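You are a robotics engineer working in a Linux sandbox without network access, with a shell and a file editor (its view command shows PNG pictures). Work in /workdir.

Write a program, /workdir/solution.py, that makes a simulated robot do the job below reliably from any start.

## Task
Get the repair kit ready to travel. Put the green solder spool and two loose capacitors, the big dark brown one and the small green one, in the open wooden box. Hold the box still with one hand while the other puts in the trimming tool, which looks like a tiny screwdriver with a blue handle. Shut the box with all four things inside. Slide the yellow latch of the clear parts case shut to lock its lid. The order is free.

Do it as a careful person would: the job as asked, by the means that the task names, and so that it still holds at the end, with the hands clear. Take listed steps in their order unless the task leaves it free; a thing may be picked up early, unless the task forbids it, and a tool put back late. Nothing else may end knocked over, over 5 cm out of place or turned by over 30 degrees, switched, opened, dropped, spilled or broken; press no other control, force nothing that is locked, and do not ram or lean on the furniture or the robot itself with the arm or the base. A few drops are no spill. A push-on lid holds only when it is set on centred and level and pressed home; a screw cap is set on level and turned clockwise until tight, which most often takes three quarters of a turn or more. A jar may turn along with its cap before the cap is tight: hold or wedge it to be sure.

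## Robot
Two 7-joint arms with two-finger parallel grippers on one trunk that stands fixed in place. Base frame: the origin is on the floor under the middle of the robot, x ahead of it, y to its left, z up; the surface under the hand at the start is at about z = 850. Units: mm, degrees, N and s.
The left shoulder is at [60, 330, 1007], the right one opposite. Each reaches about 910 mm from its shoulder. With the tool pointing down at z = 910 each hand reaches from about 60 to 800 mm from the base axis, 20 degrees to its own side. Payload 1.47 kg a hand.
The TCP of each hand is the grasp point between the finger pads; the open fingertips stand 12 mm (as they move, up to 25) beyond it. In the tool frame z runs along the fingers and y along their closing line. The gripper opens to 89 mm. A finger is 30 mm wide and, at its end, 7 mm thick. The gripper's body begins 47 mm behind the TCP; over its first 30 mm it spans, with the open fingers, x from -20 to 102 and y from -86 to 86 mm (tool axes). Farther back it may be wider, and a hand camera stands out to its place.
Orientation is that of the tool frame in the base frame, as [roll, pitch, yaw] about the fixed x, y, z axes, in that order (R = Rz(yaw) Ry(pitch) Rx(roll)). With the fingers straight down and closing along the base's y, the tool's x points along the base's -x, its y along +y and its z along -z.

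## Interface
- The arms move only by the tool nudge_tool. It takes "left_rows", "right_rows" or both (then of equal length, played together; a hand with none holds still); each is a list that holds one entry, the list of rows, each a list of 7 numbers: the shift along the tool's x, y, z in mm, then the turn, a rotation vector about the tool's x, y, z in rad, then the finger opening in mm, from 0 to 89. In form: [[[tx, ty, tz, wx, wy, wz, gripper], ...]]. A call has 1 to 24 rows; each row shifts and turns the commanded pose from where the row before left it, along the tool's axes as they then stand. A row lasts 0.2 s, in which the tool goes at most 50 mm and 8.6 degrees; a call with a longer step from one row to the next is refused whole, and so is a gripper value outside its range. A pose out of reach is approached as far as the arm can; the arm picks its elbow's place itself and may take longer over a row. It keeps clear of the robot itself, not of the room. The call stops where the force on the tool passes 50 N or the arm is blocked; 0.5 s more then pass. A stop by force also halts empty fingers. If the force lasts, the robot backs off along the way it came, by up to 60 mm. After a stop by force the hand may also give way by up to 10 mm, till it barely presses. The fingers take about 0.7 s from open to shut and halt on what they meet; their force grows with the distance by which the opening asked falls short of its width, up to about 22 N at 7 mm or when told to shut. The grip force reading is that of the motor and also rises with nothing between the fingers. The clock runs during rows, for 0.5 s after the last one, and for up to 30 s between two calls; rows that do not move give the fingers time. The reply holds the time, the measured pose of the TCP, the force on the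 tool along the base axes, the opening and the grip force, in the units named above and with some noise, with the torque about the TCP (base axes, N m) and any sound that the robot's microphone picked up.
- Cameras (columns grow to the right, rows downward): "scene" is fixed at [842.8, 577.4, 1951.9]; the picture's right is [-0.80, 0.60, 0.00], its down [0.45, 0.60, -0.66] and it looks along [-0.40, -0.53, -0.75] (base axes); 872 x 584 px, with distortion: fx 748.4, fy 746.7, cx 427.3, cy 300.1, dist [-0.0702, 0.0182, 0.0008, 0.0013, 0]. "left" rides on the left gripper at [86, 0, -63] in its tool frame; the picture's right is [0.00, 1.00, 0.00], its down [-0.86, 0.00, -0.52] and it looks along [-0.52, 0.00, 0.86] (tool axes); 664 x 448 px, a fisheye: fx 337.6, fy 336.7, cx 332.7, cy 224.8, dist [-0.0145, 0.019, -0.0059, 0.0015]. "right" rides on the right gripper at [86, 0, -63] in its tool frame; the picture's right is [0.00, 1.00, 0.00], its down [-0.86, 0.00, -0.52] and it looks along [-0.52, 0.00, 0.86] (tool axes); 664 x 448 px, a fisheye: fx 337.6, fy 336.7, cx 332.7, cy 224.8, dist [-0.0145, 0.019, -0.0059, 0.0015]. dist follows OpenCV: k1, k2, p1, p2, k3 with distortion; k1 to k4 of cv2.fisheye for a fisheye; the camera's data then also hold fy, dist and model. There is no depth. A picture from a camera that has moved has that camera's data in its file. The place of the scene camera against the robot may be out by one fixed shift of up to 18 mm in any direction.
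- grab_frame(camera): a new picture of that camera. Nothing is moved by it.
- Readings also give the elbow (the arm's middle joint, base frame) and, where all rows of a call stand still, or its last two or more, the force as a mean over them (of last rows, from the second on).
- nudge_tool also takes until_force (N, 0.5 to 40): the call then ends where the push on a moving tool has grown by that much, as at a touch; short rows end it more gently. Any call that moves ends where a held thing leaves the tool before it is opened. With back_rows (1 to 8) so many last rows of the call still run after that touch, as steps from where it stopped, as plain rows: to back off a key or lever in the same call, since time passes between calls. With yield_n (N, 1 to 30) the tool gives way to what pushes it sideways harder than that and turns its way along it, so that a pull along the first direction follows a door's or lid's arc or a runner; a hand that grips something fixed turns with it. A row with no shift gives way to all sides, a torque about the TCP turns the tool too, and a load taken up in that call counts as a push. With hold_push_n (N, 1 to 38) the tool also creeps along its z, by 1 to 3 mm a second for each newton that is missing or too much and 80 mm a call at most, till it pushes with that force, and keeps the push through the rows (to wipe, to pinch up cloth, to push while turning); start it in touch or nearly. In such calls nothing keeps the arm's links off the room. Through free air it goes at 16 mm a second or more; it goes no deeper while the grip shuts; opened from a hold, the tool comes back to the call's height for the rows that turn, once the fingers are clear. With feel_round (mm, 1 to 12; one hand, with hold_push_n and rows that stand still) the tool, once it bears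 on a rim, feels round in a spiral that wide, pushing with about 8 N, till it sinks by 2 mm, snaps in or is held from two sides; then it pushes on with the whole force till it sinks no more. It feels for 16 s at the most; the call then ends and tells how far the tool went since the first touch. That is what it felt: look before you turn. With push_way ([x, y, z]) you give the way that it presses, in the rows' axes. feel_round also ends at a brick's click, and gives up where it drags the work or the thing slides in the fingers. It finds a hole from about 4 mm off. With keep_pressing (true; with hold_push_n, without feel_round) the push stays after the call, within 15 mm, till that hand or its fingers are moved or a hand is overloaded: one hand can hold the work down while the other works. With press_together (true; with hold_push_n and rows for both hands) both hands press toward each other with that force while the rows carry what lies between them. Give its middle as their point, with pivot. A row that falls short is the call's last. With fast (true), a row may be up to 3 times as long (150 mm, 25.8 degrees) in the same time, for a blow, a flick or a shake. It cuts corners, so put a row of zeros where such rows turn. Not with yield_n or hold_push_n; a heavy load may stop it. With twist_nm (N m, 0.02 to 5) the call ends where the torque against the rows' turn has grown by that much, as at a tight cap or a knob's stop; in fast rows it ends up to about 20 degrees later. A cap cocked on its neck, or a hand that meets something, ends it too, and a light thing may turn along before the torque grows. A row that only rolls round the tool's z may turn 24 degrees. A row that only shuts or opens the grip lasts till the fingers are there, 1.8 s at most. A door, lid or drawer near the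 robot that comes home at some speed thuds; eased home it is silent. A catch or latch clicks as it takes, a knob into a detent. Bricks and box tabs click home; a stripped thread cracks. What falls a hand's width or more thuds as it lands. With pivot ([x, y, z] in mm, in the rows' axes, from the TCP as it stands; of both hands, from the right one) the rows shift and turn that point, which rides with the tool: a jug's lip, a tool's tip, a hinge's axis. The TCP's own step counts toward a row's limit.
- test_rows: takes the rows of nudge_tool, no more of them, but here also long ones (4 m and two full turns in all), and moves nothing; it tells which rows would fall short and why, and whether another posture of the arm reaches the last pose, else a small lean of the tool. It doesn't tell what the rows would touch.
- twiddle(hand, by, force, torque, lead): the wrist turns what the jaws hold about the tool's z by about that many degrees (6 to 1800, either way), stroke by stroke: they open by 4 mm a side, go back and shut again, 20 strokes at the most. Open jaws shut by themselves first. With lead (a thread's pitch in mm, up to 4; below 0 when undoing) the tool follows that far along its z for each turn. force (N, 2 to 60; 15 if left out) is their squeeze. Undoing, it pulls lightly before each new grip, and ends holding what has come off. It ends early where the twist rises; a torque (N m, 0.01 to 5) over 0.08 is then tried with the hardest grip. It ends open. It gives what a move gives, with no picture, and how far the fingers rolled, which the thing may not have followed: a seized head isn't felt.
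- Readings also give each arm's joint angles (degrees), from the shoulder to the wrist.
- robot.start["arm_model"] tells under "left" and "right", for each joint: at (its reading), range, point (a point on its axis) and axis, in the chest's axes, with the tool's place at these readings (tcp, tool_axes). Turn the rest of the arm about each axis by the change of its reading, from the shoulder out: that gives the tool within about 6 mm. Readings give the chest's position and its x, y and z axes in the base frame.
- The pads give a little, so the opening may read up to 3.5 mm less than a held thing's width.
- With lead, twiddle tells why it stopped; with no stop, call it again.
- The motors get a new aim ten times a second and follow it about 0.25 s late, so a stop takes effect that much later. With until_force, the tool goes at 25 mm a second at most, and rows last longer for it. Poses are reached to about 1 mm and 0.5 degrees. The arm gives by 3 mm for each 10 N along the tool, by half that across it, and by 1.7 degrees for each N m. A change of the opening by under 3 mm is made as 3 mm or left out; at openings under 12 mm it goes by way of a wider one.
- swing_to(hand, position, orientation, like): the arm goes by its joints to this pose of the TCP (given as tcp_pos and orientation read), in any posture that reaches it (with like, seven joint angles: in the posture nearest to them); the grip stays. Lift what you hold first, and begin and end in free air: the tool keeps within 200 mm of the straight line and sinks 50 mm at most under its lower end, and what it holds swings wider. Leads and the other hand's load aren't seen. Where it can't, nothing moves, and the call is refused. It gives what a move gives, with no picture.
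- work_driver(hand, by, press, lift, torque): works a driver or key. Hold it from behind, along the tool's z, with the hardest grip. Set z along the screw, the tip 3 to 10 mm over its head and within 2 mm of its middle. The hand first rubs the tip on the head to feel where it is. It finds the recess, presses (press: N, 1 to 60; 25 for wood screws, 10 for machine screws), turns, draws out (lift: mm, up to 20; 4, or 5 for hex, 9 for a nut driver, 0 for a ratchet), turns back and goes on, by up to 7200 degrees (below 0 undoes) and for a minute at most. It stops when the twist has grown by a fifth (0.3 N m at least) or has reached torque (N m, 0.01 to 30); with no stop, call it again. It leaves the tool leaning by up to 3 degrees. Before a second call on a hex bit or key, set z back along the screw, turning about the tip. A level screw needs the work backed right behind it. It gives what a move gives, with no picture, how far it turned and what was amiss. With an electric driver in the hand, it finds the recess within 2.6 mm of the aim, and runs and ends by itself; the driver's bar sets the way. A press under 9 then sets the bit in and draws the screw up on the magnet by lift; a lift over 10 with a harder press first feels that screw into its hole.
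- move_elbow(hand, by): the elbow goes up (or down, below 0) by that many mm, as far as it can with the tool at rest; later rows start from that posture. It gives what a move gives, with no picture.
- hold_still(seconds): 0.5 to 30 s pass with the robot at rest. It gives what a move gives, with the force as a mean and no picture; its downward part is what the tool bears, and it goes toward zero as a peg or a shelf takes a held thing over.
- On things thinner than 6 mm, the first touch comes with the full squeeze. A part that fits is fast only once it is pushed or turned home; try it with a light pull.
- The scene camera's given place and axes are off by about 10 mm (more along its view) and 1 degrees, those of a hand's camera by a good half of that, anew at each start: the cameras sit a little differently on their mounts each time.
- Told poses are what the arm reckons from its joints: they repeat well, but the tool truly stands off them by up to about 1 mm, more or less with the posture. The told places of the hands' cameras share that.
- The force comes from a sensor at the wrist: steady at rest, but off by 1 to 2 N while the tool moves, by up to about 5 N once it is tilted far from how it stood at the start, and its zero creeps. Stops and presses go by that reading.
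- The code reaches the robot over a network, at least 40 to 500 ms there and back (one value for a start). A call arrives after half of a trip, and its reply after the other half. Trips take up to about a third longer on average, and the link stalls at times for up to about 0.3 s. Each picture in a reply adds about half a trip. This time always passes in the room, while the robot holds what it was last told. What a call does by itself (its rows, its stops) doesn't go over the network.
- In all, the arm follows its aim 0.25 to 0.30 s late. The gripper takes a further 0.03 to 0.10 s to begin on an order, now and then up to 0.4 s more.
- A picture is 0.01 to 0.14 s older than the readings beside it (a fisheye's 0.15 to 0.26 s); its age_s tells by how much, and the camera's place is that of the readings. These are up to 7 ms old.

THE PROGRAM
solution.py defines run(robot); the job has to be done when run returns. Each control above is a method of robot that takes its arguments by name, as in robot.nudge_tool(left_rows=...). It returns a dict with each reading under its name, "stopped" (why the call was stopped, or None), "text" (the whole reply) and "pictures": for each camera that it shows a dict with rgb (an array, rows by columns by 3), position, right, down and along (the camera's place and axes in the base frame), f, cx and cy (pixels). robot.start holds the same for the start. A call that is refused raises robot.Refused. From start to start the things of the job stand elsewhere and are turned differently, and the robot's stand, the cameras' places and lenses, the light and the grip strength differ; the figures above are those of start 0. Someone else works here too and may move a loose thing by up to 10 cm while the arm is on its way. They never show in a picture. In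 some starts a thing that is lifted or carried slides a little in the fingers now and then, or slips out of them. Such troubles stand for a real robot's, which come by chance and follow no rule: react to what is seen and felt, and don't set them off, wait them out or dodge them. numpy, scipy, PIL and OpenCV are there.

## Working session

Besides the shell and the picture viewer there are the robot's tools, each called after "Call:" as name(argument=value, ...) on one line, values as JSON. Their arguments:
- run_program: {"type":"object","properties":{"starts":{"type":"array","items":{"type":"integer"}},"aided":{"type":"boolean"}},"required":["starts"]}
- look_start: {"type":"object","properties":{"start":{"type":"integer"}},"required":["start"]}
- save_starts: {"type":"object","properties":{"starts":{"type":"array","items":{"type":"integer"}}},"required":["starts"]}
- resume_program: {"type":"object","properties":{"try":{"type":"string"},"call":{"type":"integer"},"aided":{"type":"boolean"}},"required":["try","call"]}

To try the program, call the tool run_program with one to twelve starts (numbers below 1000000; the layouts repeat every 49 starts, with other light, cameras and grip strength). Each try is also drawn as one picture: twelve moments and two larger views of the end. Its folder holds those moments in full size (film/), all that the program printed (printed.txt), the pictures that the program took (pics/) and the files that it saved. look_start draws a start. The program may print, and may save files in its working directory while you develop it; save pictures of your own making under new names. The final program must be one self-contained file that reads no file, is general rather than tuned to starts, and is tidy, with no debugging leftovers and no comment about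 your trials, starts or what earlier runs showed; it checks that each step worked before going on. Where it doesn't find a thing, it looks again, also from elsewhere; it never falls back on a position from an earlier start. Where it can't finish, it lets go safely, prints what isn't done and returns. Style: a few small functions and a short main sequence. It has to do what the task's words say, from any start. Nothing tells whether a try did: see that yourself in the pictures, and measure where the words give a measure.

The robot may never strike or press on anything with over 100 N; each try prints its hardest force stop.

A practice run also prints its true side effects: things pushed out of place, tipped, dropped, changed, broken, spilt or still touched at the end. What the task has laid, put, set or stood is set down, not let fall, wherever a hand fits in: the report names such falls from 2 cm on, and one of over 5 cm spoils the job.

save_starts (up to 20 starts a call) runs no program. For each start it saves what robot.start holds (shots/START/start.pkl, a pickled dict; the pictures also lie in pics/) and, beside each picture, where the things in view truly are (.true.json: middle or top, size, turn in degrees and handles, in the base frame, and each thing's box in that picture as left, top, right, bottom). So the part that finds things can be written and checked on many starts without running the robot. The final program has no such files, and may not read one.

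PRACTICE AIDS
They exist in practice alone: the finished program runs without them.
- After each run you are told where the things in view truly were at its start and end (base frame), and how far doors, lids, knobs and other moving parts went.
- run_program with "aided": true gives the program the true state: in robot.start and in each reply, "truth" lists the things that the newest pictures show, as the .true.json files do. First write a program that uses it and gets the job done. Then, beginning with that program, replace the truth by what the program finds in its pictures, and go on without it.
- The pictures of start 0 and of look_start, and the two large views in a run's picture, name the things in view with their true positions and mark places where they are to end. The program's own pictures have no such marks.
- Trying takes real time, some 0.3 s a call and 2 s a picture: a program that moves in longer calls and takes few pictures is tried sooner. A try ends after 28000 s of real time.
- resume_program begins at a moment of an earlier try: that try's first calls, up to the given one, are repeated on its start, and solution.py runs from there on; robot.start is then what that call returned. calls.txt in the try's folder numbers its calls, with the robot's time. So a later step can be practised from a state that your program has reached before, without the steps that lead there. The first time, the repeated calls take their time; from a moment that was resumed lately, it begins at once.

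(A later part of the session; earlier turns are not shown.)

```bash
cd /workdir && wc -l dev/p*.py && cat dev/p1.py dev/p1b.py
```

```text
  229 dev/p1.py
  184 dev/p1b.py
  203 dev/p2.py
  282 dev/p3.py
  262 dev/p4.py
 1160 total
"""Pack the repair kit: four things into the wooden box, its lid shut, the parts case latched.

Units are mm, degrees and N. Poses are 4 x 4 matrices. A "block" is a pose whose axes are scaled to
the half sizes of a cuboid; everything that can collide is a stack of blocks.
"""
import collections
import copy
import itertools

import cv2
import numpy as np
from scipy.optimize import least_squares
from scipy.spatial import ConvexHull
from scipy.spatial.transform import Rotation

TABLE = 850.0
FLOOR, RIM = 10.0, 46.0
LID_OPEN = 105.0
HIGH = TABLE + 220
NOTHING = np.zeros((0, 4, 4))


class Trouble(Exception):
    """A step did not work."""


# ---------------------------------------------------------------- geometry

def shift(x=0.0, y=0.0, z=0.0):
    offset = np.stack(np.broadcast_arrays(x, y, z), -1)
    out = np.tile(np.eye(4), offset.shape[:-1] + (1, 1))
    out[..., :3, 3] = offset
    return out


def turn(x=0.0, y=0.0, z=0.0):
    vector = np.stack(np.broadcast_arrays(x, y, z), -1)
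    out = np.tile(np.eye(4), vector.shape[:-1] + (1, 1))
    out[..., :3, :3] = Rotation.from_rotvec(vector, degrees=True).as_matrix()
    return out


def pose_of(position, axes):
    out = shift(*position)
    out[:3, :3] = Rotation.from_matrix(axes).as_matrix()
    return out


def block(*spans):
    return shift(*np.mean(spans, 1)) @ np.diag([*np.ptp(spans, axis=1) / 2, 1])


def apply(pose, points):
    return points @ pose[:3, :3].T + pose[:3, 3]


def unit(vectors):
    return vectors / (np.linalg.norm(vectors, axis=-1, keepdims=True) + 1e-12)


def wrap(angle, period=360):
    return (angle + period / 2) % period - period / 2


def heading_of(pose):
    return np.degrees(np.arctan2(pose[..., 1, 0], pose[..., 0, 0]))


def distance(a, b):
    return np.linalg.norm((a - b)[..., :3, 3], axis=-1)


def between(start, end, step):
    """Poses on the straight line from start (left out) to end, which is turned alike."""
    return np.linspace(start, end, int(np.ceil(distance(start, end) / step)) + 1)[1:]


def grid(*values):
    return np.stack(np.meshgrid(*values, indexing="ij"), -1).reshape(-1, len(values)).astype(float)


def ring(x, y, radius, count=16):
    angle = np.arange(count) * 2 * np.pi / count
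    return np.c_[x + radius * np.cos(angle), y + radius * np.sin(angle)]


def prism(xs, section):
    return np.array([(x, y, z) for x in xs for y, z in section], float)


def corners(blocks):
    return [apply(b, grid(*[(-1, 1)] * 3)) for b in blocks]


def gaps(movers, fixed, far):
    """For each stack of moving blocks, its distance from the fixed blocks, up to far; below 0 if they overlap."""
    size, fixed_size = abs(movers[..., :3, :3]).sum(-1), abs(fixed[:, :3, :3]).sum(-1)
    low, high = (movers[..., :3, 3] - size).min((0, 1)), (movers[..., :3, 3] + size).max((0, 1))
    near = (abs(fixed[:, :3, 3] - (low + high) / 2) - fixed_size - (high - low) / 2 < far).all(1)
    fixed, fixed_size = fixed[near], fixed_size[near]
    apart = abs(movers[:, :, None, :3, 3] - fixed[:, :3, 3]) - size[:, :, None] - fixed_size
    stack, part, other = np.nonzero((apart < far).all(-1))
    a, b = movers[stack, part, :3], fixed[other, :3]
    u, v = unit(a[..., :3].swapaxes(1, 2)), unit(b[..., :3].swapaxes(1, 2))
    axes = unit(np.concatenate([u, v, np.cross(u[:, :, None], v[:, None]).reshape(-1, 9, 3) + 1e-6], 1))
    span = abs(axes @ np.concatenate([a[..., :3], b[..., :3]], 2)).sum(2)
    out = np.full(len(movers), float(far))
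    np.minimum.at(out, stack, (abs(axes @ (a - b)[..., 3:])[..., 0] - span).max(1))
    return out


def fingertip(opening):
    """How far the fingertips stand beyond the TCP."""
    return 55 * np.sqrt(1 - ((opening - 18) / 110) ** 2) - 30.5


def lid_pose(angle):
    return shift(-48, 0, RIM) @ turn(y=-np.asarray(angle))


# ---------------------------------------------------------------- seeing

class View:
    """A hand camera's picture, with colours scaled so that the table is white."""

    def __init__(self, picture, correction=np.eye(4)):
        axes = np.array([picture[name] for name in ("right", "down", "along")]).T
        self.pose = pose_of(picture["position"], axes) @ correction
        self.lens = picture
        rgb = cv2.GaussianBlur(picture["rgb"].astype(np.float32) + 2, (0, 0), 0.7)
        light = rgb.sum(2)
        pale = (light >= np.percentile(light, 70)) & (rgb.min(2) > 0.65 * rgb.max(2))
        self.rgb = rgb / np.median(rgb[pale], 0) if pale.any() else rgb / 255
        self.grey = self.rgb.mean(2)
        self.tint = self.rgb / (self.rgb.sum(2, keepdims=True) + 0.1)
        self.hidden = self.field(lambda pixels: np.hypot(*(pixels - (picture["cx"], picture["cy"])).T)) > 360
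        self.hidden[[0, -1]] = self.hidden[:, [0, -1]] = True

    def field(self, function):
        """A smooth function of the pixels, as a picture."""
        height, width = self.grey.shape
        rows = np.arange(1.5, height, 4)
        values = function(grid(rows, np.arange(1.5, width, 4))[:, ::-1])
        return cv2.resize(values.reshape(len(rows), -1), (width, height))

    def bend(self, angle):
        return 1 + angle ** 2 * np.polyval(self.lens["dist"][3::-1], angle ** 2)

    def rays(self, pixels):
        lens = self.lens
        flat = (np.asarray(pixels) - (lens["cx"], lens["cy"])) / (lens["f"], lens["fy"])
        angle = radius = np.linalg.norm(flat, axis=-1, keepdims=True)
        for _ in range(5):
            angle = radius / self.bend(angle)
        return np.concatenate([np.sin(angle) * unit(flat), np.cos(angle)], -1)

    def pixels(self, points):
        lens, local = self.lens, unit(apply(np.linalg.inv(self.pose), points))
        angle = np.arccos(local[..., 2:])
        return unit(local[..., :2]) * angle * self.bend(angle) * (lens["f"], lens["fy"]) + (lens["cx"], lens["cy"])

    def ground(self, pixels, height):
        """Where the pixels' rays come down to this height above the table."""
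        way, eye = self.rays(pixels) @ self.pose[:3, :3].T, self.pose[:3, 3]
        return eye + way * (TABLE + height - eye[2]) / np.minimum(way[..., 2:], -0.05)


def outline_distance(solids, camera, rays):
    """Signed distance, in about pixels, of camera rays from the outline of some convex solids."""
    distances = []
    for solid in solids:
        seen = unit(apply(np.linalg.inv(camera), solid))
        middle = unit(seen.mean(0))
        across = unit(np.cross(middle, (0.3, 0.9, 0.1)))
        flat = np.c_[seen @ across, seen @ np.cross(middle, across)] / (seen @ middle)[:, None]
        rim = seen[ConvexHull(flat, qhull_options="QJ").vertices]
        distances.append((rays @ unit(np.cross(np.roll(rim, -1, 0), rim)).T).max(1))
    return 337 * np.min(distances, 0)


def robust_fit(residuals, guess, scales):
    for scale in scales:
        guess = least_squares(residuals, guess, loss="cauchy", f_scale=scale, max_nfev=12).x
    return guess


def finger_solids(opening):
    def plate(ys, half, front, back, bevel):
        return np.array([(side * x, y, z) for side in (-1, 1) for y in ys for x, z in
                         ((half - bevel, front), (half, front - bevel), (half, back + bevel), (half - bevel, back))])
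    pin = (11.2, -45.7)
    root = (20.7 - opening / 2, -77.2 - fingertip(opening))
    parts = [plate((0.3, 2.2), 14.6, -1, -38.1, 1.7), plate((2.2, 7.2), 15.7, 0, -40.6, 2),
             grid((-8.1, 8.1), (5, 13.9), (-45, -11.6)),
             prism((-13.3, 13.3), np.r_[ring(*pin, 6), ring(*root, 6)]),
             prism((-9, 9), np.r_[ring(*pin, 5), ring(27.1, -60, 3.9)])]
    return [(part + (0, opening / 2, fingertip(opening) - 0.35)) * (1, side, 1) for part in parts for side in (1, -1)]


def finger_edges(views):
    """Rays along the edges of what stays dark in all these pictures: the open fingers."""
    grey = cv2.resize(np.max([view.grey for view in views], 0), None, fx=3, fy=3, interpolation=cv2.INTER_CUBIC)
    window = np.ones((19, 19), np.uint8)
    high, low = cv2.dilate(grey, window), cv2.erode(grey, window)
    dark = (grey < np.where(high - low > 0.25, (high + low) / 2, 0.35)).astype(np.uint8)
    dark = cv2.morphologyEx(dark, cv2.MORPH_OPEN, np.ones((7, 7), np.uint8))
    edge = (dark > cv2.erode(dark, np.ones((3, 3), np.uint8))) & (high - low > 0.3) & (low < 0.3)
    pixels = (np.argwhere(edge)[:, ::-1] + 0.5) / 3 - 0.5
    height, width = views[0].grey.shape
    wanted = (pixels[:, 1] > 0.45 * height) & (pixels[:, 1] < height - 4) & (abs(pixels[:, 0] / width - 0.5) < 0.41)
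    return views[0].rays(pixels[wanted][::9])


def calibrate(views, tool, opening):
    """The correction of a hand camera's place that makes the fingers appear where they are, or None."""
    rays, solids = finger_edges(views), finger_solids(opening)
    nominal = np.linalg.inv(tool) @ views[-1].pose

    def misfit(x):
        return outline_distance(solids, nominal @ shift(*x[:3]) @ turn(*x[3:6]), rays)

    def residuals(x):
        return np.r_[misfit(x) - x[6], x / (23, 23, 23, 2, 2, 2, 1)]

    tries = np.c_[grid(*[np.arange(-16, 17, 4)] * 3), np.zeros((729, 4))]
    x = max(tries, key=lambda x: np.exp(-misfit(x) ** 2 / 50).sum())
    x = robust_fit(residuals, x, (4, 1.5, 0.5))
    calibrate.n = (abs(misfit(x)) < 1).sum(), len(rays), x, rays, misfit(x)
    return shift(*x[:3]) @ turn(*x[3:6]) if (abs(misfit(x)) < 1).sum() > 150 else None


def box_blocks(lid):
    walls = [block((-50, 50), (-75, 75), (0, 5))]
    walls += [turn(z=a) @ block(*spans, (0, RIM)) for a in (0, 180)
              for spans in (((40.5, 47), (-72, 72)), ((-47, 47), (65.5, 72)))]
    return np.r_[walls, lid_pose(lid) @ [block((3, 97), (-72, 72), (0, 6.4)), block((90, 104), (-41, -18), (0, 8))]]


def box_solids(lid):
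    return corners([block((-47, 47), (-72, 72), (5, RIM)), lid_pose(lid) @ block((3, 97), (-72, 72), (0, 6.4))])


def cylinder(length, diameter):
    return prism((-length / 2, length / 2), ring(0, diameter / 2, diameter / 2))


SOLIDS = {"tool": [prism((-22.5, 22.5), np.r_[grid((-6.3, 6.3), (1.5, 7.5)), grid((-5, 5), (0, 9))])],
          "spool": [prism((0, 22), ring(0, 0, 22))[:, ::-1]],
          "big capacitor": [cylinder(32, 18)], "small capacitor": [cylinder(20, 12)],
          "latch": [grid((-9.5, 9.5), (-30.5, 30.5), (57.5, 60)), grid((-9.5, -7), (-30.5, 30.5), (47, 60))]}


def covered(view, solids, margin):
    """The pixels that lie on these solids or within the margin of them."""
    return view.field(lambda pixels: outline_distance(solids, view.pose, view.rays(pixels))) < margin


def blobs(mask, least):
    """The outlines, as pixels, of the mask's patches of at least that area."""
    found = cv2.findContours(mask.astype(np.uint8), cv2.RETR_EXTERNAL, cv2.CHAIN_APPROX_NONE)[0]
    return [outline[:, 0] for outline in found if cv2.contourArea(outline) >= least]


def filled(view, outline):
    return cv2.fillPoly(np.zeros(view.grey.shape, np.uint8), [outline], 1) > 0


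def fit_place(solids, sightings, guess, scales):
    """Fit x, y and turn of solids standing on the table to outlines, given as (view, pixels)."""
    rays = [(view.pose, view.rays(pixels)) for view, pixels in sightings]

    def place(x):
        return shift(x[0], x[1], TABLE) @ turn(z=x[2])

    def misfit(x):
        placed = [apply(place(x), solid) for solid in solids]
        return np.concatenate([outline_distance(placed, *seen) for seen in rays]) - x[3]

    x = robust_fit(lambda x: np.r_[misfit(x), 2 * x[3], (x[2] - guess[2]) / 50], np.r_[guess, 0], scales)
    return place(x), abs(misfit(x)), x[3]


def sample(image, pixels):
    pixels = np.asarray(pixels, np.float32).reshape(len(pixels), -1, 2)
    return cv2.remap(image.astype(np.float32), pixels[..., 0], pixels[..., 1], cv2.INTER_LINEAR,
                     borderMode=cv2.BORDER_CONSTANT, borderValue=np.nan)


def wood(view):
    red, green, blue = view.tint.transpose(2, 0, 1)
    return (red - green > np.maximum(0.07, 1.5 * (green - blue))) & (view.grey < 0.6) & ~view.hidden


def in_the_open(view, pixels):
    """Those of the pixels that are not next to a hidden part of the picture."""
    return pixels[cv2.dilate(view.hidden.astype(np.uint8), np.ones((7, 7)))[pixels[:, 1], pixels[:, 0]] == 0]


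def wood_outline(view):
    return in_the_open(view, np.concatenate(blobs(wood(view), 2000) + [np.zeros((0, 2), int)])[::5])


def box_guesses(views, lid):
    """Rough places of the box, best first: those where most of it falls on wood in the pictures."""
    spots = [view.ground(max(outlines, key=cv2.contourArea), 50).mean(0) for view in views
             if (outlines := blobs(wood(view), 2000))]
    if not spots:
        return []
    tries = grid(*np.median(spots, 0)[:2, None] + np.arange(-96, 97, 12), np.arange(0, 360, 12))
    marks = np.r_[grid((-43, 0, 43), (-68, 0, 68), (RIM,)), grid((-43, 43), (-68, 68), (8,)),
                  apply(lid_pose(lid), grid((48, 92), (-68, 0, 68), (3,)))]
    points = marks @ turn(z=tries[:, 2])[:, :3, :3].swapaxes(1, 2) + np.c_[tries[:, :2], np.full(len(tries), TABLE)][:, None]
    score = 0
    for view in views:
        match = cv2.GaussianBlur(np.where(view.hidden, 0, 2.0 * wood(view) - 1), (0, 0), 4)
        score = score + np.nansum(sample(match, view.pixels(points)), 1)
    best = [max(np.flatnonzero(tries[:, 2] // 60 == sector), key=score.__getitem__) for sector in range(6)]
    return tries[sorted(best, key=score.__getitem__)[:-4:-1]]


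def find_box(views, lid, last=None):
    """The pose of the box with its lid at that angle, or None."""
    sightings = [(view, pixels) for view in views if len(pixels := wood_outline(view)) > 30]
    if not sightings:
        return None
    solids = box_solids(lid)
    if last is not None:
        pose, misfit, _ = fit_place(solids, sightings, [*last[:2, 3], heading_of(last)], (4, 1))
        find_box.n = round((misfit < 2).mean(), 2), len(misfit)
        if (misfit < 2).mean() > 0.6:
            return pose
    fits = [fit_place(solids, sightings, guess, (12, 4, 1)) for guess in box_guesses(views, lid)]
    pose, misfit, _ = max(fits, key=lambda fit: (fit[1] < 2).mean())
    find_box.n = [round((f[1] < 2).mean(), 2) for f in fits]
    return pose if (misfit < 2).mean() > 0.5 else None


def standing_out(view):
    """The pixels that do not look like the bare table."""
    light = cv2.morphologyEx(view.grey, cv2.MORPH_CLOSE, np.ones((61, 61), np.uint8))
    mask = (view.grey < 0.6 * np.clip(light, 0.4, 1.1)) | (np.ptp(view.tint, axis=2) > 0.07)
    mask = cv2.morphologyEx(mask.astype(np.uint8), cv2.MORPH_CLOSE, np.ones((3, 3), np.uint8))
    return cv2.morphologyEx(mask, cv2.MORPH_OPEN, np.ones((3, 3), np.uint8)) > 0


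def kind_of(view, patch, length):
    """Which of the four things a patch may be, by its colour and length."""
    red, green, blue = view.tint[patch].T
    if np.median(blue - green) > 0.14 and np.median(view.grey[patch]) < 0.45 and 38 < length < 65:
        return "tool"
    if np.percentile(red - green, 25) < -0.035 and np.median(blue - green) < 0.03:
        return "spool" if 38 < length < 90 else "small capacitor" if 14 < length < 38 else None
    if np.percentile(red - green, 80) > 0.022 and np.percentile(blue - green, 80) > -0.03 and 26 < length < 56:
        return "big capacitor"
    return None


def rough_place(view, outline, height):
    (x, y), sides, angle = cv2.minAreaRect(view.ground(outline, height)[:, :2].astype(np.float32))
    return np.array([x, y, angle + 90 * (sides[1] > sides[0])]), max(sides)


def toward_tip(view, pose):
    """Turn the trimming tool's pose so that its x points along the thin pale shaft."""
    def contrast(side):
        strip = apply(pose, grid(side * np.arange(27, 55), np.arange(-9, 9.1, 0.75), (4.5,))).reshape(28, -1, 3)
        profile = np.median(sample(np.log(view.grey), view.pixels(strip)), 0)
        return np.nan_to_num(abs(profile[6:-6] * 2 - profile[3:-9] - profile[9:-3]).max())
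    toward_tip.n = contrast(1), contrast(-1)
    return pose if contrast(1) > contrast(-1) else pose @ turn(z=180)


def find_things(view, mask):
    """The things that lie by themselves in the mask: name -> (pose, doubt, patch)."""
    found = {}
    for outline in blobs(mask & ~view.hidden, 60):
        guess, length = rough_place(view, outline, 9)
        if length > 90 or guess[0] > 750 or abs(guess[1]) > 550:
            continue
        patch = filled(view, cv2.convexHull(outline))
        name, outline = kind_of(view, patch, length), blobs(patch, 0)[0]
        seen = in_the_open(view, outline)
        if name is None or len(seen) < 0.6 * len(outline):
            continue
        pose, misfit, swell = fit_place(SOLIDS[name], [(view, seen)], guess, (3, 1))
        doubt = (misfit.mean() + abs(swell) / 2) / np.sqrt(patch.sum()) * (len(outline) / len(seen)) ** 2
        if doubt < found.get(name, (None, 0.1))[1]:
            found[name] = (toward_tip(view, pose) if name == "tool" else pose, doubt, patch)
    return found


def table_edge(views):
    """The x at which the pale table begins."""
    xs = np.arange(60, 340, 2)
    points = grid(xs, np.arange(-450, 451, 10), (TABLE,)).reshape(len(xs), -1, 3)
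    grey = np.hstack([sample(np.where(view.hidden, np.nan, view.grey), view.pixels(points)) for view in views])
    dark = (grey < 0.55).sum(1) > (grey >= 0.55).sum(1)
    return xs[dark].max(initial=xs[0])


def find_latch(view):
    """The pose of the yellow latch, with x the way that it slides shut, or None."""
    red, green, blue = view.tint.transpose(2, 0, 1)
    yellow = (green - blue > 0.13) & (red - blue > 0.26) & (view.grey > 0.15) & ~view.hidden
    for outline in sorted(blobs(yellow, 150), key=cv2.contourArea, reverse=True):
        guess, length = rough_place(view, outline, 57)
        if 52 < length < 80 and 350 < guess[0] < 850 and abs(guess[1]) < 520:
            guess[2] = guess[2] % 180 - 90
            pose, misfit, swell = fit_place(SOLIDS["latch"], [(view, outline)], guess, (3, 1))
            find_latch.n = np.median(misfit), swell
            if np.median(misfit) < 1.5 and abs(swell) < 2.5:
                return pose
    return None
```

```bash
cd /workdir && cat dev/p2.py dev/p3.py
```

```text
# ---------------------------------------------------------------- arms

def downward(heading, lean_x=0.0, lean_y=0.0):
    """Fingers down, the camera looking toward heading; then leaned so that the wrist goes toward +x, +y."""
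    return turn(x=-np.asarray(lean_y), y=lean_x) @ turn(z=heading) @ turn(y=180)


def hand_blocks(opening):
    gap, tip = opening / 2, fingertip(opening)
    finger = [((-15.7, 15.7), (gap, gap + 7.2), (tip - 41, tip)),
              ((-8.5, 8.5), (gap + 5, gap + 14), (tip - 45, tip - 11)),
              ((-14, 14), (gap + 4, gap + 25), (tip - 56, tip - 38)),
              ((-15, 15), (0, gap + 45), (tip - 90, tip - 52))]
    rest = [((-26, 26), (-55, 55), (-78, -45)), ((-40, 40), (-55, 55), (-165, -78)),
            ((-58, -31), (-16, 16), (-122, -80)), ((37, 80), (-12, 12), (-132, -83)),
            ((68, 114), (-22, 22), (-107, -56)), ((-44, 44), (-44, 44), (-300, -165))]
    return np.array([turn(z=a) @ block(*spans) for spans in finger for a in (0, 180)] + [block(*s) for s in rest])


def bar(start, end, radius):
    """Blocks that reach from the start points to the end points."""
    along = unit(end - start)
    across = unit(np.cross(along, (0.01, 0.02, 1)))
    out = shift(*((start + end) / 2).T)
    out[..., :3, :3] = np.stack([(end - start) / 2, radius * across, radius * np.cross(along, across)], -1)
    return out


class Arm:
    """One arm: its kinematics, its moves and its camera."""

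    def __init__(self, bench, name):
        self.bench, self.name = bench, name
        model, chest = bench.readings["arm_model"][name], np.array(bench.readings["chest position"])
        self.zero = np.array(model["at"])
        self.low, self.high = np.array(model["range"]).T
        self.points, self.axes = model["point"] + chest, unit(np.array(model["axis"]))
        self.home = pose_of(model["tcp"] + chest, np.array(model["tool_axes"]).T)
        self.side = np.sign(self.points[0, 1])
        self.aim, self.opening = self.tool, 89.0
        self.correction = np.eye(4)
        self.load, self.source = NOTHING, None

    def read(self, what):
        return np.array(self.bench.readings[f"{self.name}_{what}"], float)

    @property
    def tool(self):
        return pose_of(self.read("tcp_pos"), Rotation.from_euler("xyz", self.read("orientation"), True).as_matrix())

    @property
    def other(self):
        return next(arm for arm in self.bench.arms if arm is not self)

    def forward(self, joints):
        """For rows of joint angles: the tool's poses, and the points and axes of the joints."""
        moved, points, axes = np.tile(np.eye(4), (len(joints), 1, 1)), [], []
        for point, axis, angle in zip(self.points, self.axes, (joints - self.zero).T):
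            points.append(moved[:, :3, :3] @ point + moved[:, :3, 3])
            axes.append(moved[:, :3, :3] @ axis)
            moved = moved @ shift(*point) @ turn(*np.outer(axis, angle)) @ shift(*-point)
        return moved @ self.home, np.stack(points, 1), np.stack(axes, 1)

    def solve(self, goals, spare=6):
        """Elbow-up joint angles for these tool poses, and whether each is reached with degrees to spare."""
        wrist = (goals @ (0, 0, -247, 1))[:, :3] - self.points[0]
        bearing = np.degrees(np.arctan2(wrist[:, 1], wrist[:, 0]))
        joints = np.tile([0.0, 0, 0, 105, 0, 75, 0], (len(goals), 1))
        joints[:, 0], joints[:, 6] = -self.side * bearing, self.side * (heading_of(goals) - bearing)
        for _ in range(12):
            tools, points, axes = self.forward(joints)
            error = np.c_[(goals - tools)[:, :3, 3] / 300,
                          Rotation.from_matrix(goals[:, :3, :3] @ tools[:, :3, :3].swapaxes(1, 2)).as_rotvec()]
            slope = np.concatenate([np.cross(axes, tools[:, None, :3, 3] - points) / 300, axes], 2)
            slope[:, 2] = 0
            step = (slope @ np.linalg.solve(slope.swapaxes(1, 2) @ slope + 1e-3 * np.eye(6), error[..., None]))[..., 0]
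            joints = joints + np.degrees(step / np.maximum(1, abs(step).max(1, keepdims=True) / 0.5))
        joints = wrap(joints)
        inside = ((joints > self.low + spare) & (joints < self.high - spare)).all(1) & (joints[:, 3] > 28 + 2 * spare)
        return joints, inside & (abs(error).max(1) < 0.003)

    def blocks(self, joints=None, opening=None):
        """The hand and the links as blocks, for rows of joint angles; by default as they stand."""
        tools, points, _ = self.forward(self.read("joint angles")[None] if joints is None else joints)
        ends = [points[:, 0], points[:, 3], points[:, 5], (tools @ (0, 0, -247, 1))[:, :3]]
        links = [bar(a - 45 * unit(b - a), b + 45 * unit(b - a), 52) for a, b in zip(ends, ends[1:])]
        hand = tools[:, None] @ hand_blocks(self.opening if opening is None else opening)
        return np.concatenate([hand, np.stack(links, 1)], 1)

    def room(self, ways, opening, obstacles, load=NOTHING, far=8, spare=6):
        """For each row of tool poses, the least gap between hand and obstacles; -99 if it is out of reach."""
        joints, reached = self.solve(ways.reshape(-1, 4, 4), spare)
        smooth = np.ptp(joints[:, 6].reshape(len(ways), -1), axis=1) < 180
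        out = np.where(reached.reshape(len(ways), -1).all(1) & smooth, float(far), -99)
        parts = np.r_[hand_blocks(opening), load]
        for poses in ways.swapaxes(0, 1):
            if (live := out > 0).any():
                out[live] = np.minimum(out[live], gaps(poses[live, None] @ parts, obstacles, far))
        return out

    def call(self, control, **arguments):
        """Use a control of the robot; gives the reason if it was stopped."""
        self.bench.readings = reply = getattr(self.bench.robot, control)(**arguments)
        return reply["stopped"]

    def settle(self, stopped):
        slack = np.linalg.inv(self.aim) @ self.tool
        if stopped or np.linalg.norm(slack[:3, 3]) > 3 or np.trace(slack) < 3.9993:
            self.aim = self.tool
        return stopped

    def follow(self, way, opening=None, step=40, **options):
        """Go through these poses in straight lines; gives the reason if the move was stopped."""
        rows, way = [], np.reshape(way, (-1, 4, 4))
        for goal, width in zip(way, np.broadcast_to(self.opening if opening is None else opening, len(way))):
            change = np.linalg.inv(self.aim) @ goal
            spin = Rotation.from_matrix(change[:3, :3]).as_rotvec()
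            count = int(max(np.linalg.norm(change[:3, 3]) / step, np.degrees(np.linalg.norm(spin)) / 8)) + 1
            for i in range(count):
                travel = Rotation.from_rotvec(-spin * i / count).apply(change[:3, 3] / count)
                rows.append([*travel.tolist(), *(spin / count).tolist(), float(width)])
            self.aim, self.opening = goal, float(width)
        for first in range(0, len(rows), 24):
            if stopped := self.call("nudge_tool", **{self.name + "_rows": [rows[first:first + 24]]}, **options):
                break
        return self.settle(stopped)

    def move(self, way, opening=None, step=40):
        """Follow a way that ought to be free."""
        stopped = self.follow(way, opening, step)
        if stopped or distance(self.tool, np.reshape(way, (-1, 4, 4))[-1]) > 6:
            raise Trouble(f"the {self.name} hand did not get there ({stopped})")

    def touch(self, goal):
        """Go gently toward the goal and stop at a touch; gives how far it falls short."""
        self.follow(goal, step=5, until_force=4)
        return distance(self.tool, goal)

    def grip(self, opening):
        self.opening = float(opening)
        self.settle(self.call("nudge_tool", **{self.name + "_rows": [[[0, 0, 0, 0, 0, 0, self.opening]]]}))
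        return float(self.read("width"))

    def swing(self, goal):
        self.aim = goal
        angles = Rotation.from_matrix(goal[:3, :3]).as_euler("xyz", degrees=True)
        if self.settle(self.call("swing_to", hand=self.name, position=goal[:3, 3].tolist(),
                                 orientation=angles.tolist(), like=self.solve(goal[None])[0][0].tolist())):
            raise Trouble(f"the {self.name} arm was stopped")

    def route(self, goal, opening):
        """A free way to the goal that crosses the table as low as it can."""
        ends = np.array([self.read("joint angles"), self.solve(goal[None])[0][0]])
        count = int(max(distance(self.aim, goal) / 28, np.ptp(ends, axis=0).max() / 6)) + 2
        across = self.forward(np.linspace(*ends, count))[0]
        across[:, :3, 3] = np.linspace(self.aim[:3, 3], goal[:3, 3], count)
        across[[0, -1]] = self.aim, goal
        obstacles, width = self.bench.obstacles(), max(opening, float(self.read("width")))
        for least, level in itertools.product((18, 6), range(900, 1150, 40)):
            lifted = across.copy()
            lifted[:, 2, 3] = np.maximum(across[:, 2, 3], level)
            way = np.r_[between(self.aim, lifted[0], 28), lifted[1:], between(lifted[-1], goal, 28)]
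            room = self.room(way[:, None], width, obstacles, self.load, far=20, spare=0)
            ends_near = np.minimum(distance(way, self.aim), distance(way, goal))
            if (room > np.minimum(least, 1 + ends_near / 4)).all() and self.apart(way):
                return way
        raise Trouble(f"no free way for the {self.name} hand")

    def apart(self, way):
        """Whether this arm keeps clear of the other one on that way."""
        return gaps(self.blocks(self.solve(way)[0]), self.other.blocks()[0], 10).min() > 5

    def travel(self, goal, opening=None):
        opening = self.opening if opening is None else opening
        if min(self.aim[2, 3], goal[2, 3]) > HIGH and not len(self.load):
            self.swing(goal)
            if opening != self.opening:
                self.grip(opening)
        else:
            self.move(self.route(goal, opening), opening)

    def park(self):
        goal = shift(200, self.side * 600, HIGH + 50) @ downward(self.side * 180)
        if distance(self.aim, goal) > 10:
            self.travel(goal)

    def view(self, picture, tool, opening):
        view = View(picture, self.correction)
        own = finger_solids(opening) + corners(np.r_[[block((-24, 24), (-53, 53), (-120, -47))], self.load])
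        view.hidden |= covered(view, [apply(tool, solid) for solid in own], 3)
        return view

    def picture(self):
        self.call("hold_still", seconds=0.5)
        self.aim = self.tool
        return self.bench.robot.grab_frame(camera=self.name)["pictures"][self.name], self.tool, float(self.read("width"))

    def look(self):
        view = self.view(*self.picture())
        view.hidden |= covered(view, corners(self.other.blocks()[0]), 3)
        return view


# ---------------------------------------------------------------- the bench

Thing = collections.namedtuple("Thing", "width height symmetry slot blocks")
THINGS = {
    "tool": Thing(13, 9, 360, (11, -36, 0, 84), np.array([block((-23, 23), (-6.5, 6.5), (0, 9)),
                                                       block((23, 59), (-2, 2), (2.5, 6.5))])),
    "spool": Thing(44, 22, 15, (-12, 22, 0, 0), turn(z=np.arange(4) * 45) @ block((-22, 22), (-9.1, 9.1), (0, 22))),
    "big capacitor": Thing(18, 18, 180, (-14, -35, 0, 0), np.array([block((-16, 16), (-9, 9), (0, 18)),
                                                                 block((-23, 23), (-4, 4), (12, 13))])),
    "small capacitor": Thing(12, 12, 180, (21, -38, 11, 0), np.array([block((-10, 10), (-6, 6), (0, 12)),
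                                                                block((-16, 16), (-3, 3), (6, 7))]))}
CELL = 8
CELLS = grid(np.arange(120, 760, CELL), np.arange(-560, 640, CELL), (TABLE + 8,)).reshape(80, -1, 3)
LOOKOUTS = ((340, 220, 20), (430, 230, 5), (360, 20, 20))
MORE_LOOKOUTS = ((270, 100, 25), (520, 80, 30), (300, 380, 20), (480, 330, 25), (340, -120, 20))


class Bench:
    """The robot and what is known of the things on the table."""

    def __init__(self, robot):
        self.robot, self.readings = robot, robot.start
        self.arms = [Arm(self, "left"), Arm(self, "right")]
        self.box, self.lid, self.latch, self.edge = None, LID_OPEN, None, 0
        self.loose, self.packed = {}, {}
        self.rng = np.random.default_rng(0)
        self.clutter = np.zeros(CELLS.shape[:2], bool)

    def obstacles(self, without=None, with_box=True):
        """All that a hand must not hit, as blocks. The table lies a little low, for fingertips to come close."""
        parts = [[block((self.edge, 1500), (-1500, 1500), (TABLE - 50, TABLE - 5)),
                  block((-70, 30), (-50, 50), (TABLE - 200, 2000))],
                 [shift(*arm.points[0]) @ block((-65, 65), (-65, 65), (-300, 70)) for arm in self.arms]]
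        parts += [pose @ THINGS[name].blocks for name, pose in self.loose.items() if name != without]
        if with_box and self.box is not None:
            parts.append(self.box @ box_blocks(self.lid))
            parts += [self.box @ pose @ THINGS[name].blocks for name, pose in self.packed.items()]
        if self.latch is not None:
            parts.append([self.latch @ block((-10, 190), (-150, 150), (0, 60))])
        for row, cells in zip(self.clutter, CELLS):
            runs = np.flatnonzero(np.diff(np.r_[0, row, 0])).reshape(-1, 2)
            parts += [[block(cells[a, 0] + (-4, 4), (cells[a, 1] - 4, cells[b - 1, 1] + 4), (TABLE, TABLE + 30))]
                      for a, b in runs]
        return np.concatenate(parts)

    def note(self, view):
        """Take in where the things and the clutter lie; gives the things seen, as name -> (pose, doubt)."""
        view.hidden |= view.field(lambda pixels: view.ground(pixels, 0)[:, 0]) < self.edge + 4
        if self.box is not None:
            view.hidden |= covered(view, corners(self.box @ box_blocks(self.lid)), 4)
        mask = standing_out(view)
        seen = {name: found for name, found in find_things(view, mask).items() if name not in self.packed}
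        for _, _, patch in seen.values():
            mask &= cv2.dilate(patch.astype(np.uint8), np.ones((5, 5))) == 0
        mask = cv2.morphologyEx((mask & ~view.hidden).astype(np.uint8), cv2.MORPH_CLOSE, np.ones((7, 7)))
        mask = cv2.morphologyEx(mask, cv2.MORPH_OPEN, np.ones((7, 7)))
        taken = sample(np.where(view.hidden, np.nan, mask), view.pixels(CELLS))
        clear_sight = np.isfinite(taken) & (unit(view.pose[:3, 3] - CELLS)[..., 2] > 0.6)
        self.clutter[clear_sight] = taken[clear_sight] > 0.5
        for name, (pose, _, _) in seen.items():
            self.unclutter(name, pose)
        return {name: (pose, doubt + np.linalg.norm((view.pose - pose)[:2, 3]) / 4000)
                for name, (pose, doubt, _) in seen.items()}

    def unclutter(self, name, pose):
        reach = abs(THINGS[name].blocks[0, :3, :3]).sum(1)[0] + 10, THINGS[name].width / 2 + 10
        self.clutter &= ~(abs(apply(np.linalg.inv(pose), CELLS)[..., :2]) < reach).all(2)

    def take_in(self, views):
        """Find the box, the latch and the loose things anew in these pictures."""
        self.box = find_box(views, self.lid)
        latches = [(distance(view.pose, pose), pose) for view in views if (pose := find_latch(view)) is not None]
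        self.latch = min(latches, key=lambda pair: pair[0], default=(0, self.latch))[1]
        best = {}
        for view in views:
            for name, found in self.note(copy.deepcopy(view)).items():
                best[name] = min(best.get(name, found), found, key=lambda pair: pair[1])
        self.loose = {name: pose for name, (pose, _) in best.items()}
        for name, pose in self.loose.items():
            self.unclutter(name, pose)

    def follow_box(self, view):
        """Correct the box's pose from a close picture."""
        pose = find_box([view], self.lid, self.box)
        if pose is None or distance(pose, self.box) > 10 or abs(wrap(heading_of(pose) - heading_of(self.box))) > 6:
            raise Trouble("the box is not where it was")
        print('  box moved by', (np.linalg.inv(self.box) @ pose)[:2, 3].round(1), round(wrap(heading_of(pose) - heading_of(self.box)), 1), find_box.n) #D
        self.box = pose

    def missing(self):
        return [name for name in THINGS if name not in self.loose and name not in self.packed] + [
            name for name in ("box", "latch") if getattr(self, name) is None]


def lookout(arm, x, y, lean):
    arm.other.park()
    arm.travel(shift(x, arm.side * y, TABLE + 280) @ downward(arm.side * 20, lean), 89)


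def first_look(bench):
    """Calibrate each hand's camera on its own fingers while it looks the table over."""
    views = []
    for arm in bench.arms:
        shots = []
        for place in LOOKOUTS + MORE_LOOKOUTS:
            lookout(arm, *place)
            shots.append(arm.picture())
            if len(shots) >= len(LOOKOUTS):
                correction = calibrate([View(shot[0]) for shot in shots], *shots[-1][1:])
                if correction is not None:
                    arm.correction = correction
                    break
        else:
            raise Trouble(f"the {arm.name} camera does not see its fingers")
        views += [arm.view(*shot) for shot in shots]
    bench.edge = table_edge(views)
    bench.take_in(views)
    return views


def search(bench, views, places):
    """Look from these places, with either hand, until nothing is missing."""
    for arm in bench.arms[::-1]:
        for place in places:
            if not bench.missing():
                return
            lookout(arm, *place)
            views.append(arm.look())
            bench.take_in(views)


# ---------------------------------------------------------------- planning

def ranked(costs, room, least, worth=2.0):
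    """Indices of the candidates with at least that much room, the cheap and roomy ones first."""
    for batch in np.array_split(np.argsort(costs), len(costs) // 250 + 1):
        if len(batch):
            gap = room(batch)
            order = np.argsort(costs[batch] - worth * gap)
            yield from batch[order][gap[order] > least]


def over_grasp(grasp):
    return grasp @ shift(z=-55)


def over_place(place):
    return shift(z=85) @ place


def grasp_room(bench, arm, name, grasps):
    ways = np.stack([grasps, grasps @ shift(z=-25), over_grasp(grasps), shift(z=50) @ over_grasp(grasps)], 1)
    return arm.room(ways, THINGS[name].width + 14, bench.obstacles(without=name))


def grasps_of(bench, arm, name, lean):
    """Ways to pick a thing up with at most that lean, as (pose of the thing, pose of the hand)."""
    thing, opening = THINGS[name], THINGS[name].width + 14
    spin, pitch, roll = grid(np.arange(0, 360, min(thing.symmetry, 180)), np.arange(-30, 31, 10),
                             (0,) if name == "spool" else (-16, -8, 0, 8, 16)).T
    turned = downward(0, pitch, roll)
    sag = abs(turned[:, 2, :2]) @ (15, opening / 2 + 6)
    depth = (thing.height / 2 - 1.5 - sag) / abs(turned[:, 2, 2])
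    toward_corner = np.clip(pitch / 2, -11, 11) * (thing.height < 20)
    depth += abs(turned[:, 2, 0] * toward_corner / turned[:, 2, 2])
    frames = bench.loose[name] @ turn(z=spin)
    along = -8 * (name == "tool")
    grasps = frames @ shift(along * np.cos(np.radians(spin)), 0, thing.height / 2) @ turned @ shift(toward_corner, 0, depth - fingertip(thing.width))
    if thing.symmetry == 360:
        frames[:] = bench.loose[name]
    costs = np.hypot(pitch, 1.5 * roll)
    usable = np.flatnonzero((costs <= lean) & (depth > thing.width / 2 * abs(turned[:, 2, 1])))
    frames, grasps, costs = frames[usable], grasps[usable], costs[usable]
    costs = costs + abs(arm.solve(grasps)[0][:, 6]) / 30

    def room(batch):
        eyes = (over_grasp(grasps[batch]) @ (86, 0, -63, 1))[:, :3]
        sight = bar(eyes, (frames[batch] @ (0, 0, thing.height, 1))[:, :3], 14)
        in_view = gaps(sight[:, None], bench.box @ box_blocks(bench.lid), 1) > 0
        return np.where(in_view, grasp_room(bench, arm, name, grasps[batch]), -1)

    return ((frames[i], grasps[i]) for i in ranked(costs, room, 2.5))


def places_of(bench, arm, name, held, lean):
    """Poses of the hand, in the box's frame, that put a thing held like this into the box."""
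    thing, count, rng = THINGS[name], 4000, bench.rng
    mirror = rng.choice((-1, 1), count)
    if "tool" in bench.packed:
        mirror[:] = -np.sign(bench.packed["tool"][1, 3])
    noise = rng.normal(size=(6, count)) * rng.random(count) ** 1.3
    x, y = thing.slot[0] + 12 * noise[0], mirror * (thing.slot[1] + 30 * noise[1])
    heading = mirror * (thing.slot[3] + 40 * noise[2]) + (thing.symmetry < 360) * rng.choice((0, 180), count)
    tilt = noise[3:5] * lean * rng.choice((0.5, 1.5), count)
    rise = np.clip(thing.slot[2] + noise[5] * 15, 0, min(16, RIM - FLOOR - thing.height - 3))
    poses = shift(x, y, 0) @ turn(*tilt) @ turn(z=heading)
    parts = poses[:, None] @ thing.blocks
    poses[:, 2, 3] = FLOOR + rise - (parts[..., 2, 3] - abs(parts[..., 2, :3]).sum(-1)).min(1)
    places = poses @ np.linalg.inv(held)
    slant = np.hypot(*tilt)
    costs = slant * 0.6 + rise + 0.7 * np.hypot(12 * noise[0], 30 * noise[1])
    usable = (slant <= lean) & (poses[:, 2, 3] < FLOOR + 16) & (abs(x) < 34) & (abs(y) < 58)
    places, costs, obstacles = places[usable], costs[usable], bench.obstacles(without=name)

    def room(batch):
        ways = bench.box @ shift(z=np.array([0, 18, 36, 85])) @ places[batch, None]
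        return arm.room(ways, thing.width + 6, obstacles, held @ thing.blocks, far=5)

    return (places[i] for i in ranked(costs, room, 1.5, worth=4))


def over_pinch(pinch):
    return shift(z=60) @ pinch


def pinches_of(bench, arm):
    """Poses of the hand, in the box's frame, that hold the box by a wall, with the arm's blocks there."""
    walls = [(shift(43.75, 0, RIM) @ turn(z=side * 90), (30, 42, 52)) for side in (-1, 1)]
    walls += [(shift(0, side * 68.75, RIM), (5, 16, 27)) for side in (-1, 1)]
    pinches = np.array([wall @ shift(along, 0, -16) @ downward(heading, lean)
                        @ shift(np.sign(lean) * (15 if heading == 0 else -15), 0, -fingertip(7))
                        for wall, spots in walls
                        for along, heading, lean in grid(spots, (0, 180), (0, 15, 28, 40, 50, 60, 70))])
    ways = bench.box @ shift(z=np.array([0, 25, 60, 110])) @ pinches[:, None]
    pinches = pinches[arm.room(ways, 20, bench.obstacles()) > 2.5]
    return pinches, arm.blocks(arm.solve(bench.box @ pinches)[0], 20) if len(pinches) else None


def pinch_beside(bench, arm, name, held, place, pinches, blocks):
    """The pinch that leaves the most room to the arm that puts a thing in, or None."""
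    if not len(pinches):
        return None
    way = bench.box @ shift(z=np.array([0, 40, 85])) @ place
    room = gaps(blocks, arm.blocks(arm.solve(way)[0], THINGS[name].width + 6).reshape(-1, 4, 4), 45)
    room[gaps(blocks[:, :4], (way[:, None] @ held @ THINGS[name].blocks).reshape(-1, 4, 4), 8) < 5] = 0
    best = np.argmax(room - 10 * (1 + pinches[:, 2, 2]))
    return pinches[best] if room[best] > 30 else None


Plan = collections.namedtuple("Plan", "arm held place pinch")


def plan_packing(bench, name, leans=(11, 22, 34)):
    """Choose the hand, the grasp, the place in the box and, for the trimming tool, the other hand's hold."""
    def stretch(arm):
        return max(np.linalg.norm(pose[:2, 3] - arm.points[0, :2]) for pose in (bench.box, bench.loose[name]))

    for lean, arm in itertools.product(leans, sorted(bench.arms, key=stretch)):
        holds, tried = pinches_of(bench, arm.other) if name == "tool" else None, []
        for frame, grasp in grasps_of(bench, arm, name, lean):
            held = np.linalg.inv(grasp) @ frame
            if len(tried) > 9 or any(np.allclose(held, other) for other in tried):
                continue
            tried.append(held)
            for place in itertools.islice(places_of(bench, arm, name, held, lean), 16):
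                pinch = holds and pinch_beside(bench, arm, name, held, place, *holds)
                if holds is None or pinch is not None:
                    bench.loose[name] = frame
                    return Plan(arm, held, place, pinch)
    return None


def plan_relay(bench, name):
    """A grasp and a free spot on the table from where the thing can then be packed."""
    start, thing = bench.loose[name], THINGS[name]
    spots = bench.rng.uniform((bench.edge + 70, -250, 0), (480, 250, 360), (600, 3))
    spots = shift(spots[:, 0], spots[:, 1], TABLE) @ turn(z=spots[:, 2])
    around = gaps(spots[:, None] @ thing.blocks, bench.obstacles(without=name)[1:], 80)
    costs = np.linalg.norm(spots[:, :2, 3] - (360, 0), axis=1) / 4 - around
    for lean, arm in itertools.product((11, 34), bench.arms[::-1]):
        for frame, grasp in itertools.islice(grasps_of(bench, arm, name, lean), 2):
            held = np.linalg.inv(grasp) @ frame
            usable = (around > 30) & (grasp_room(bench, arm, name, spots @ np.linalg.inv(held)) > 3)
            for spot in spots[usable][np.argsort(costs[usable])[:4]]:
                bench.loose[name] = spot
                packable = plan_packing(bench, name, (22,))
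                bench.loose[name] = frame if packable else start
                if packable:
                    return Plan(arm, held, spot @ np.linalg.inv(held), None)
    raise Trouble(f"no way to get the {name} into the box")
```

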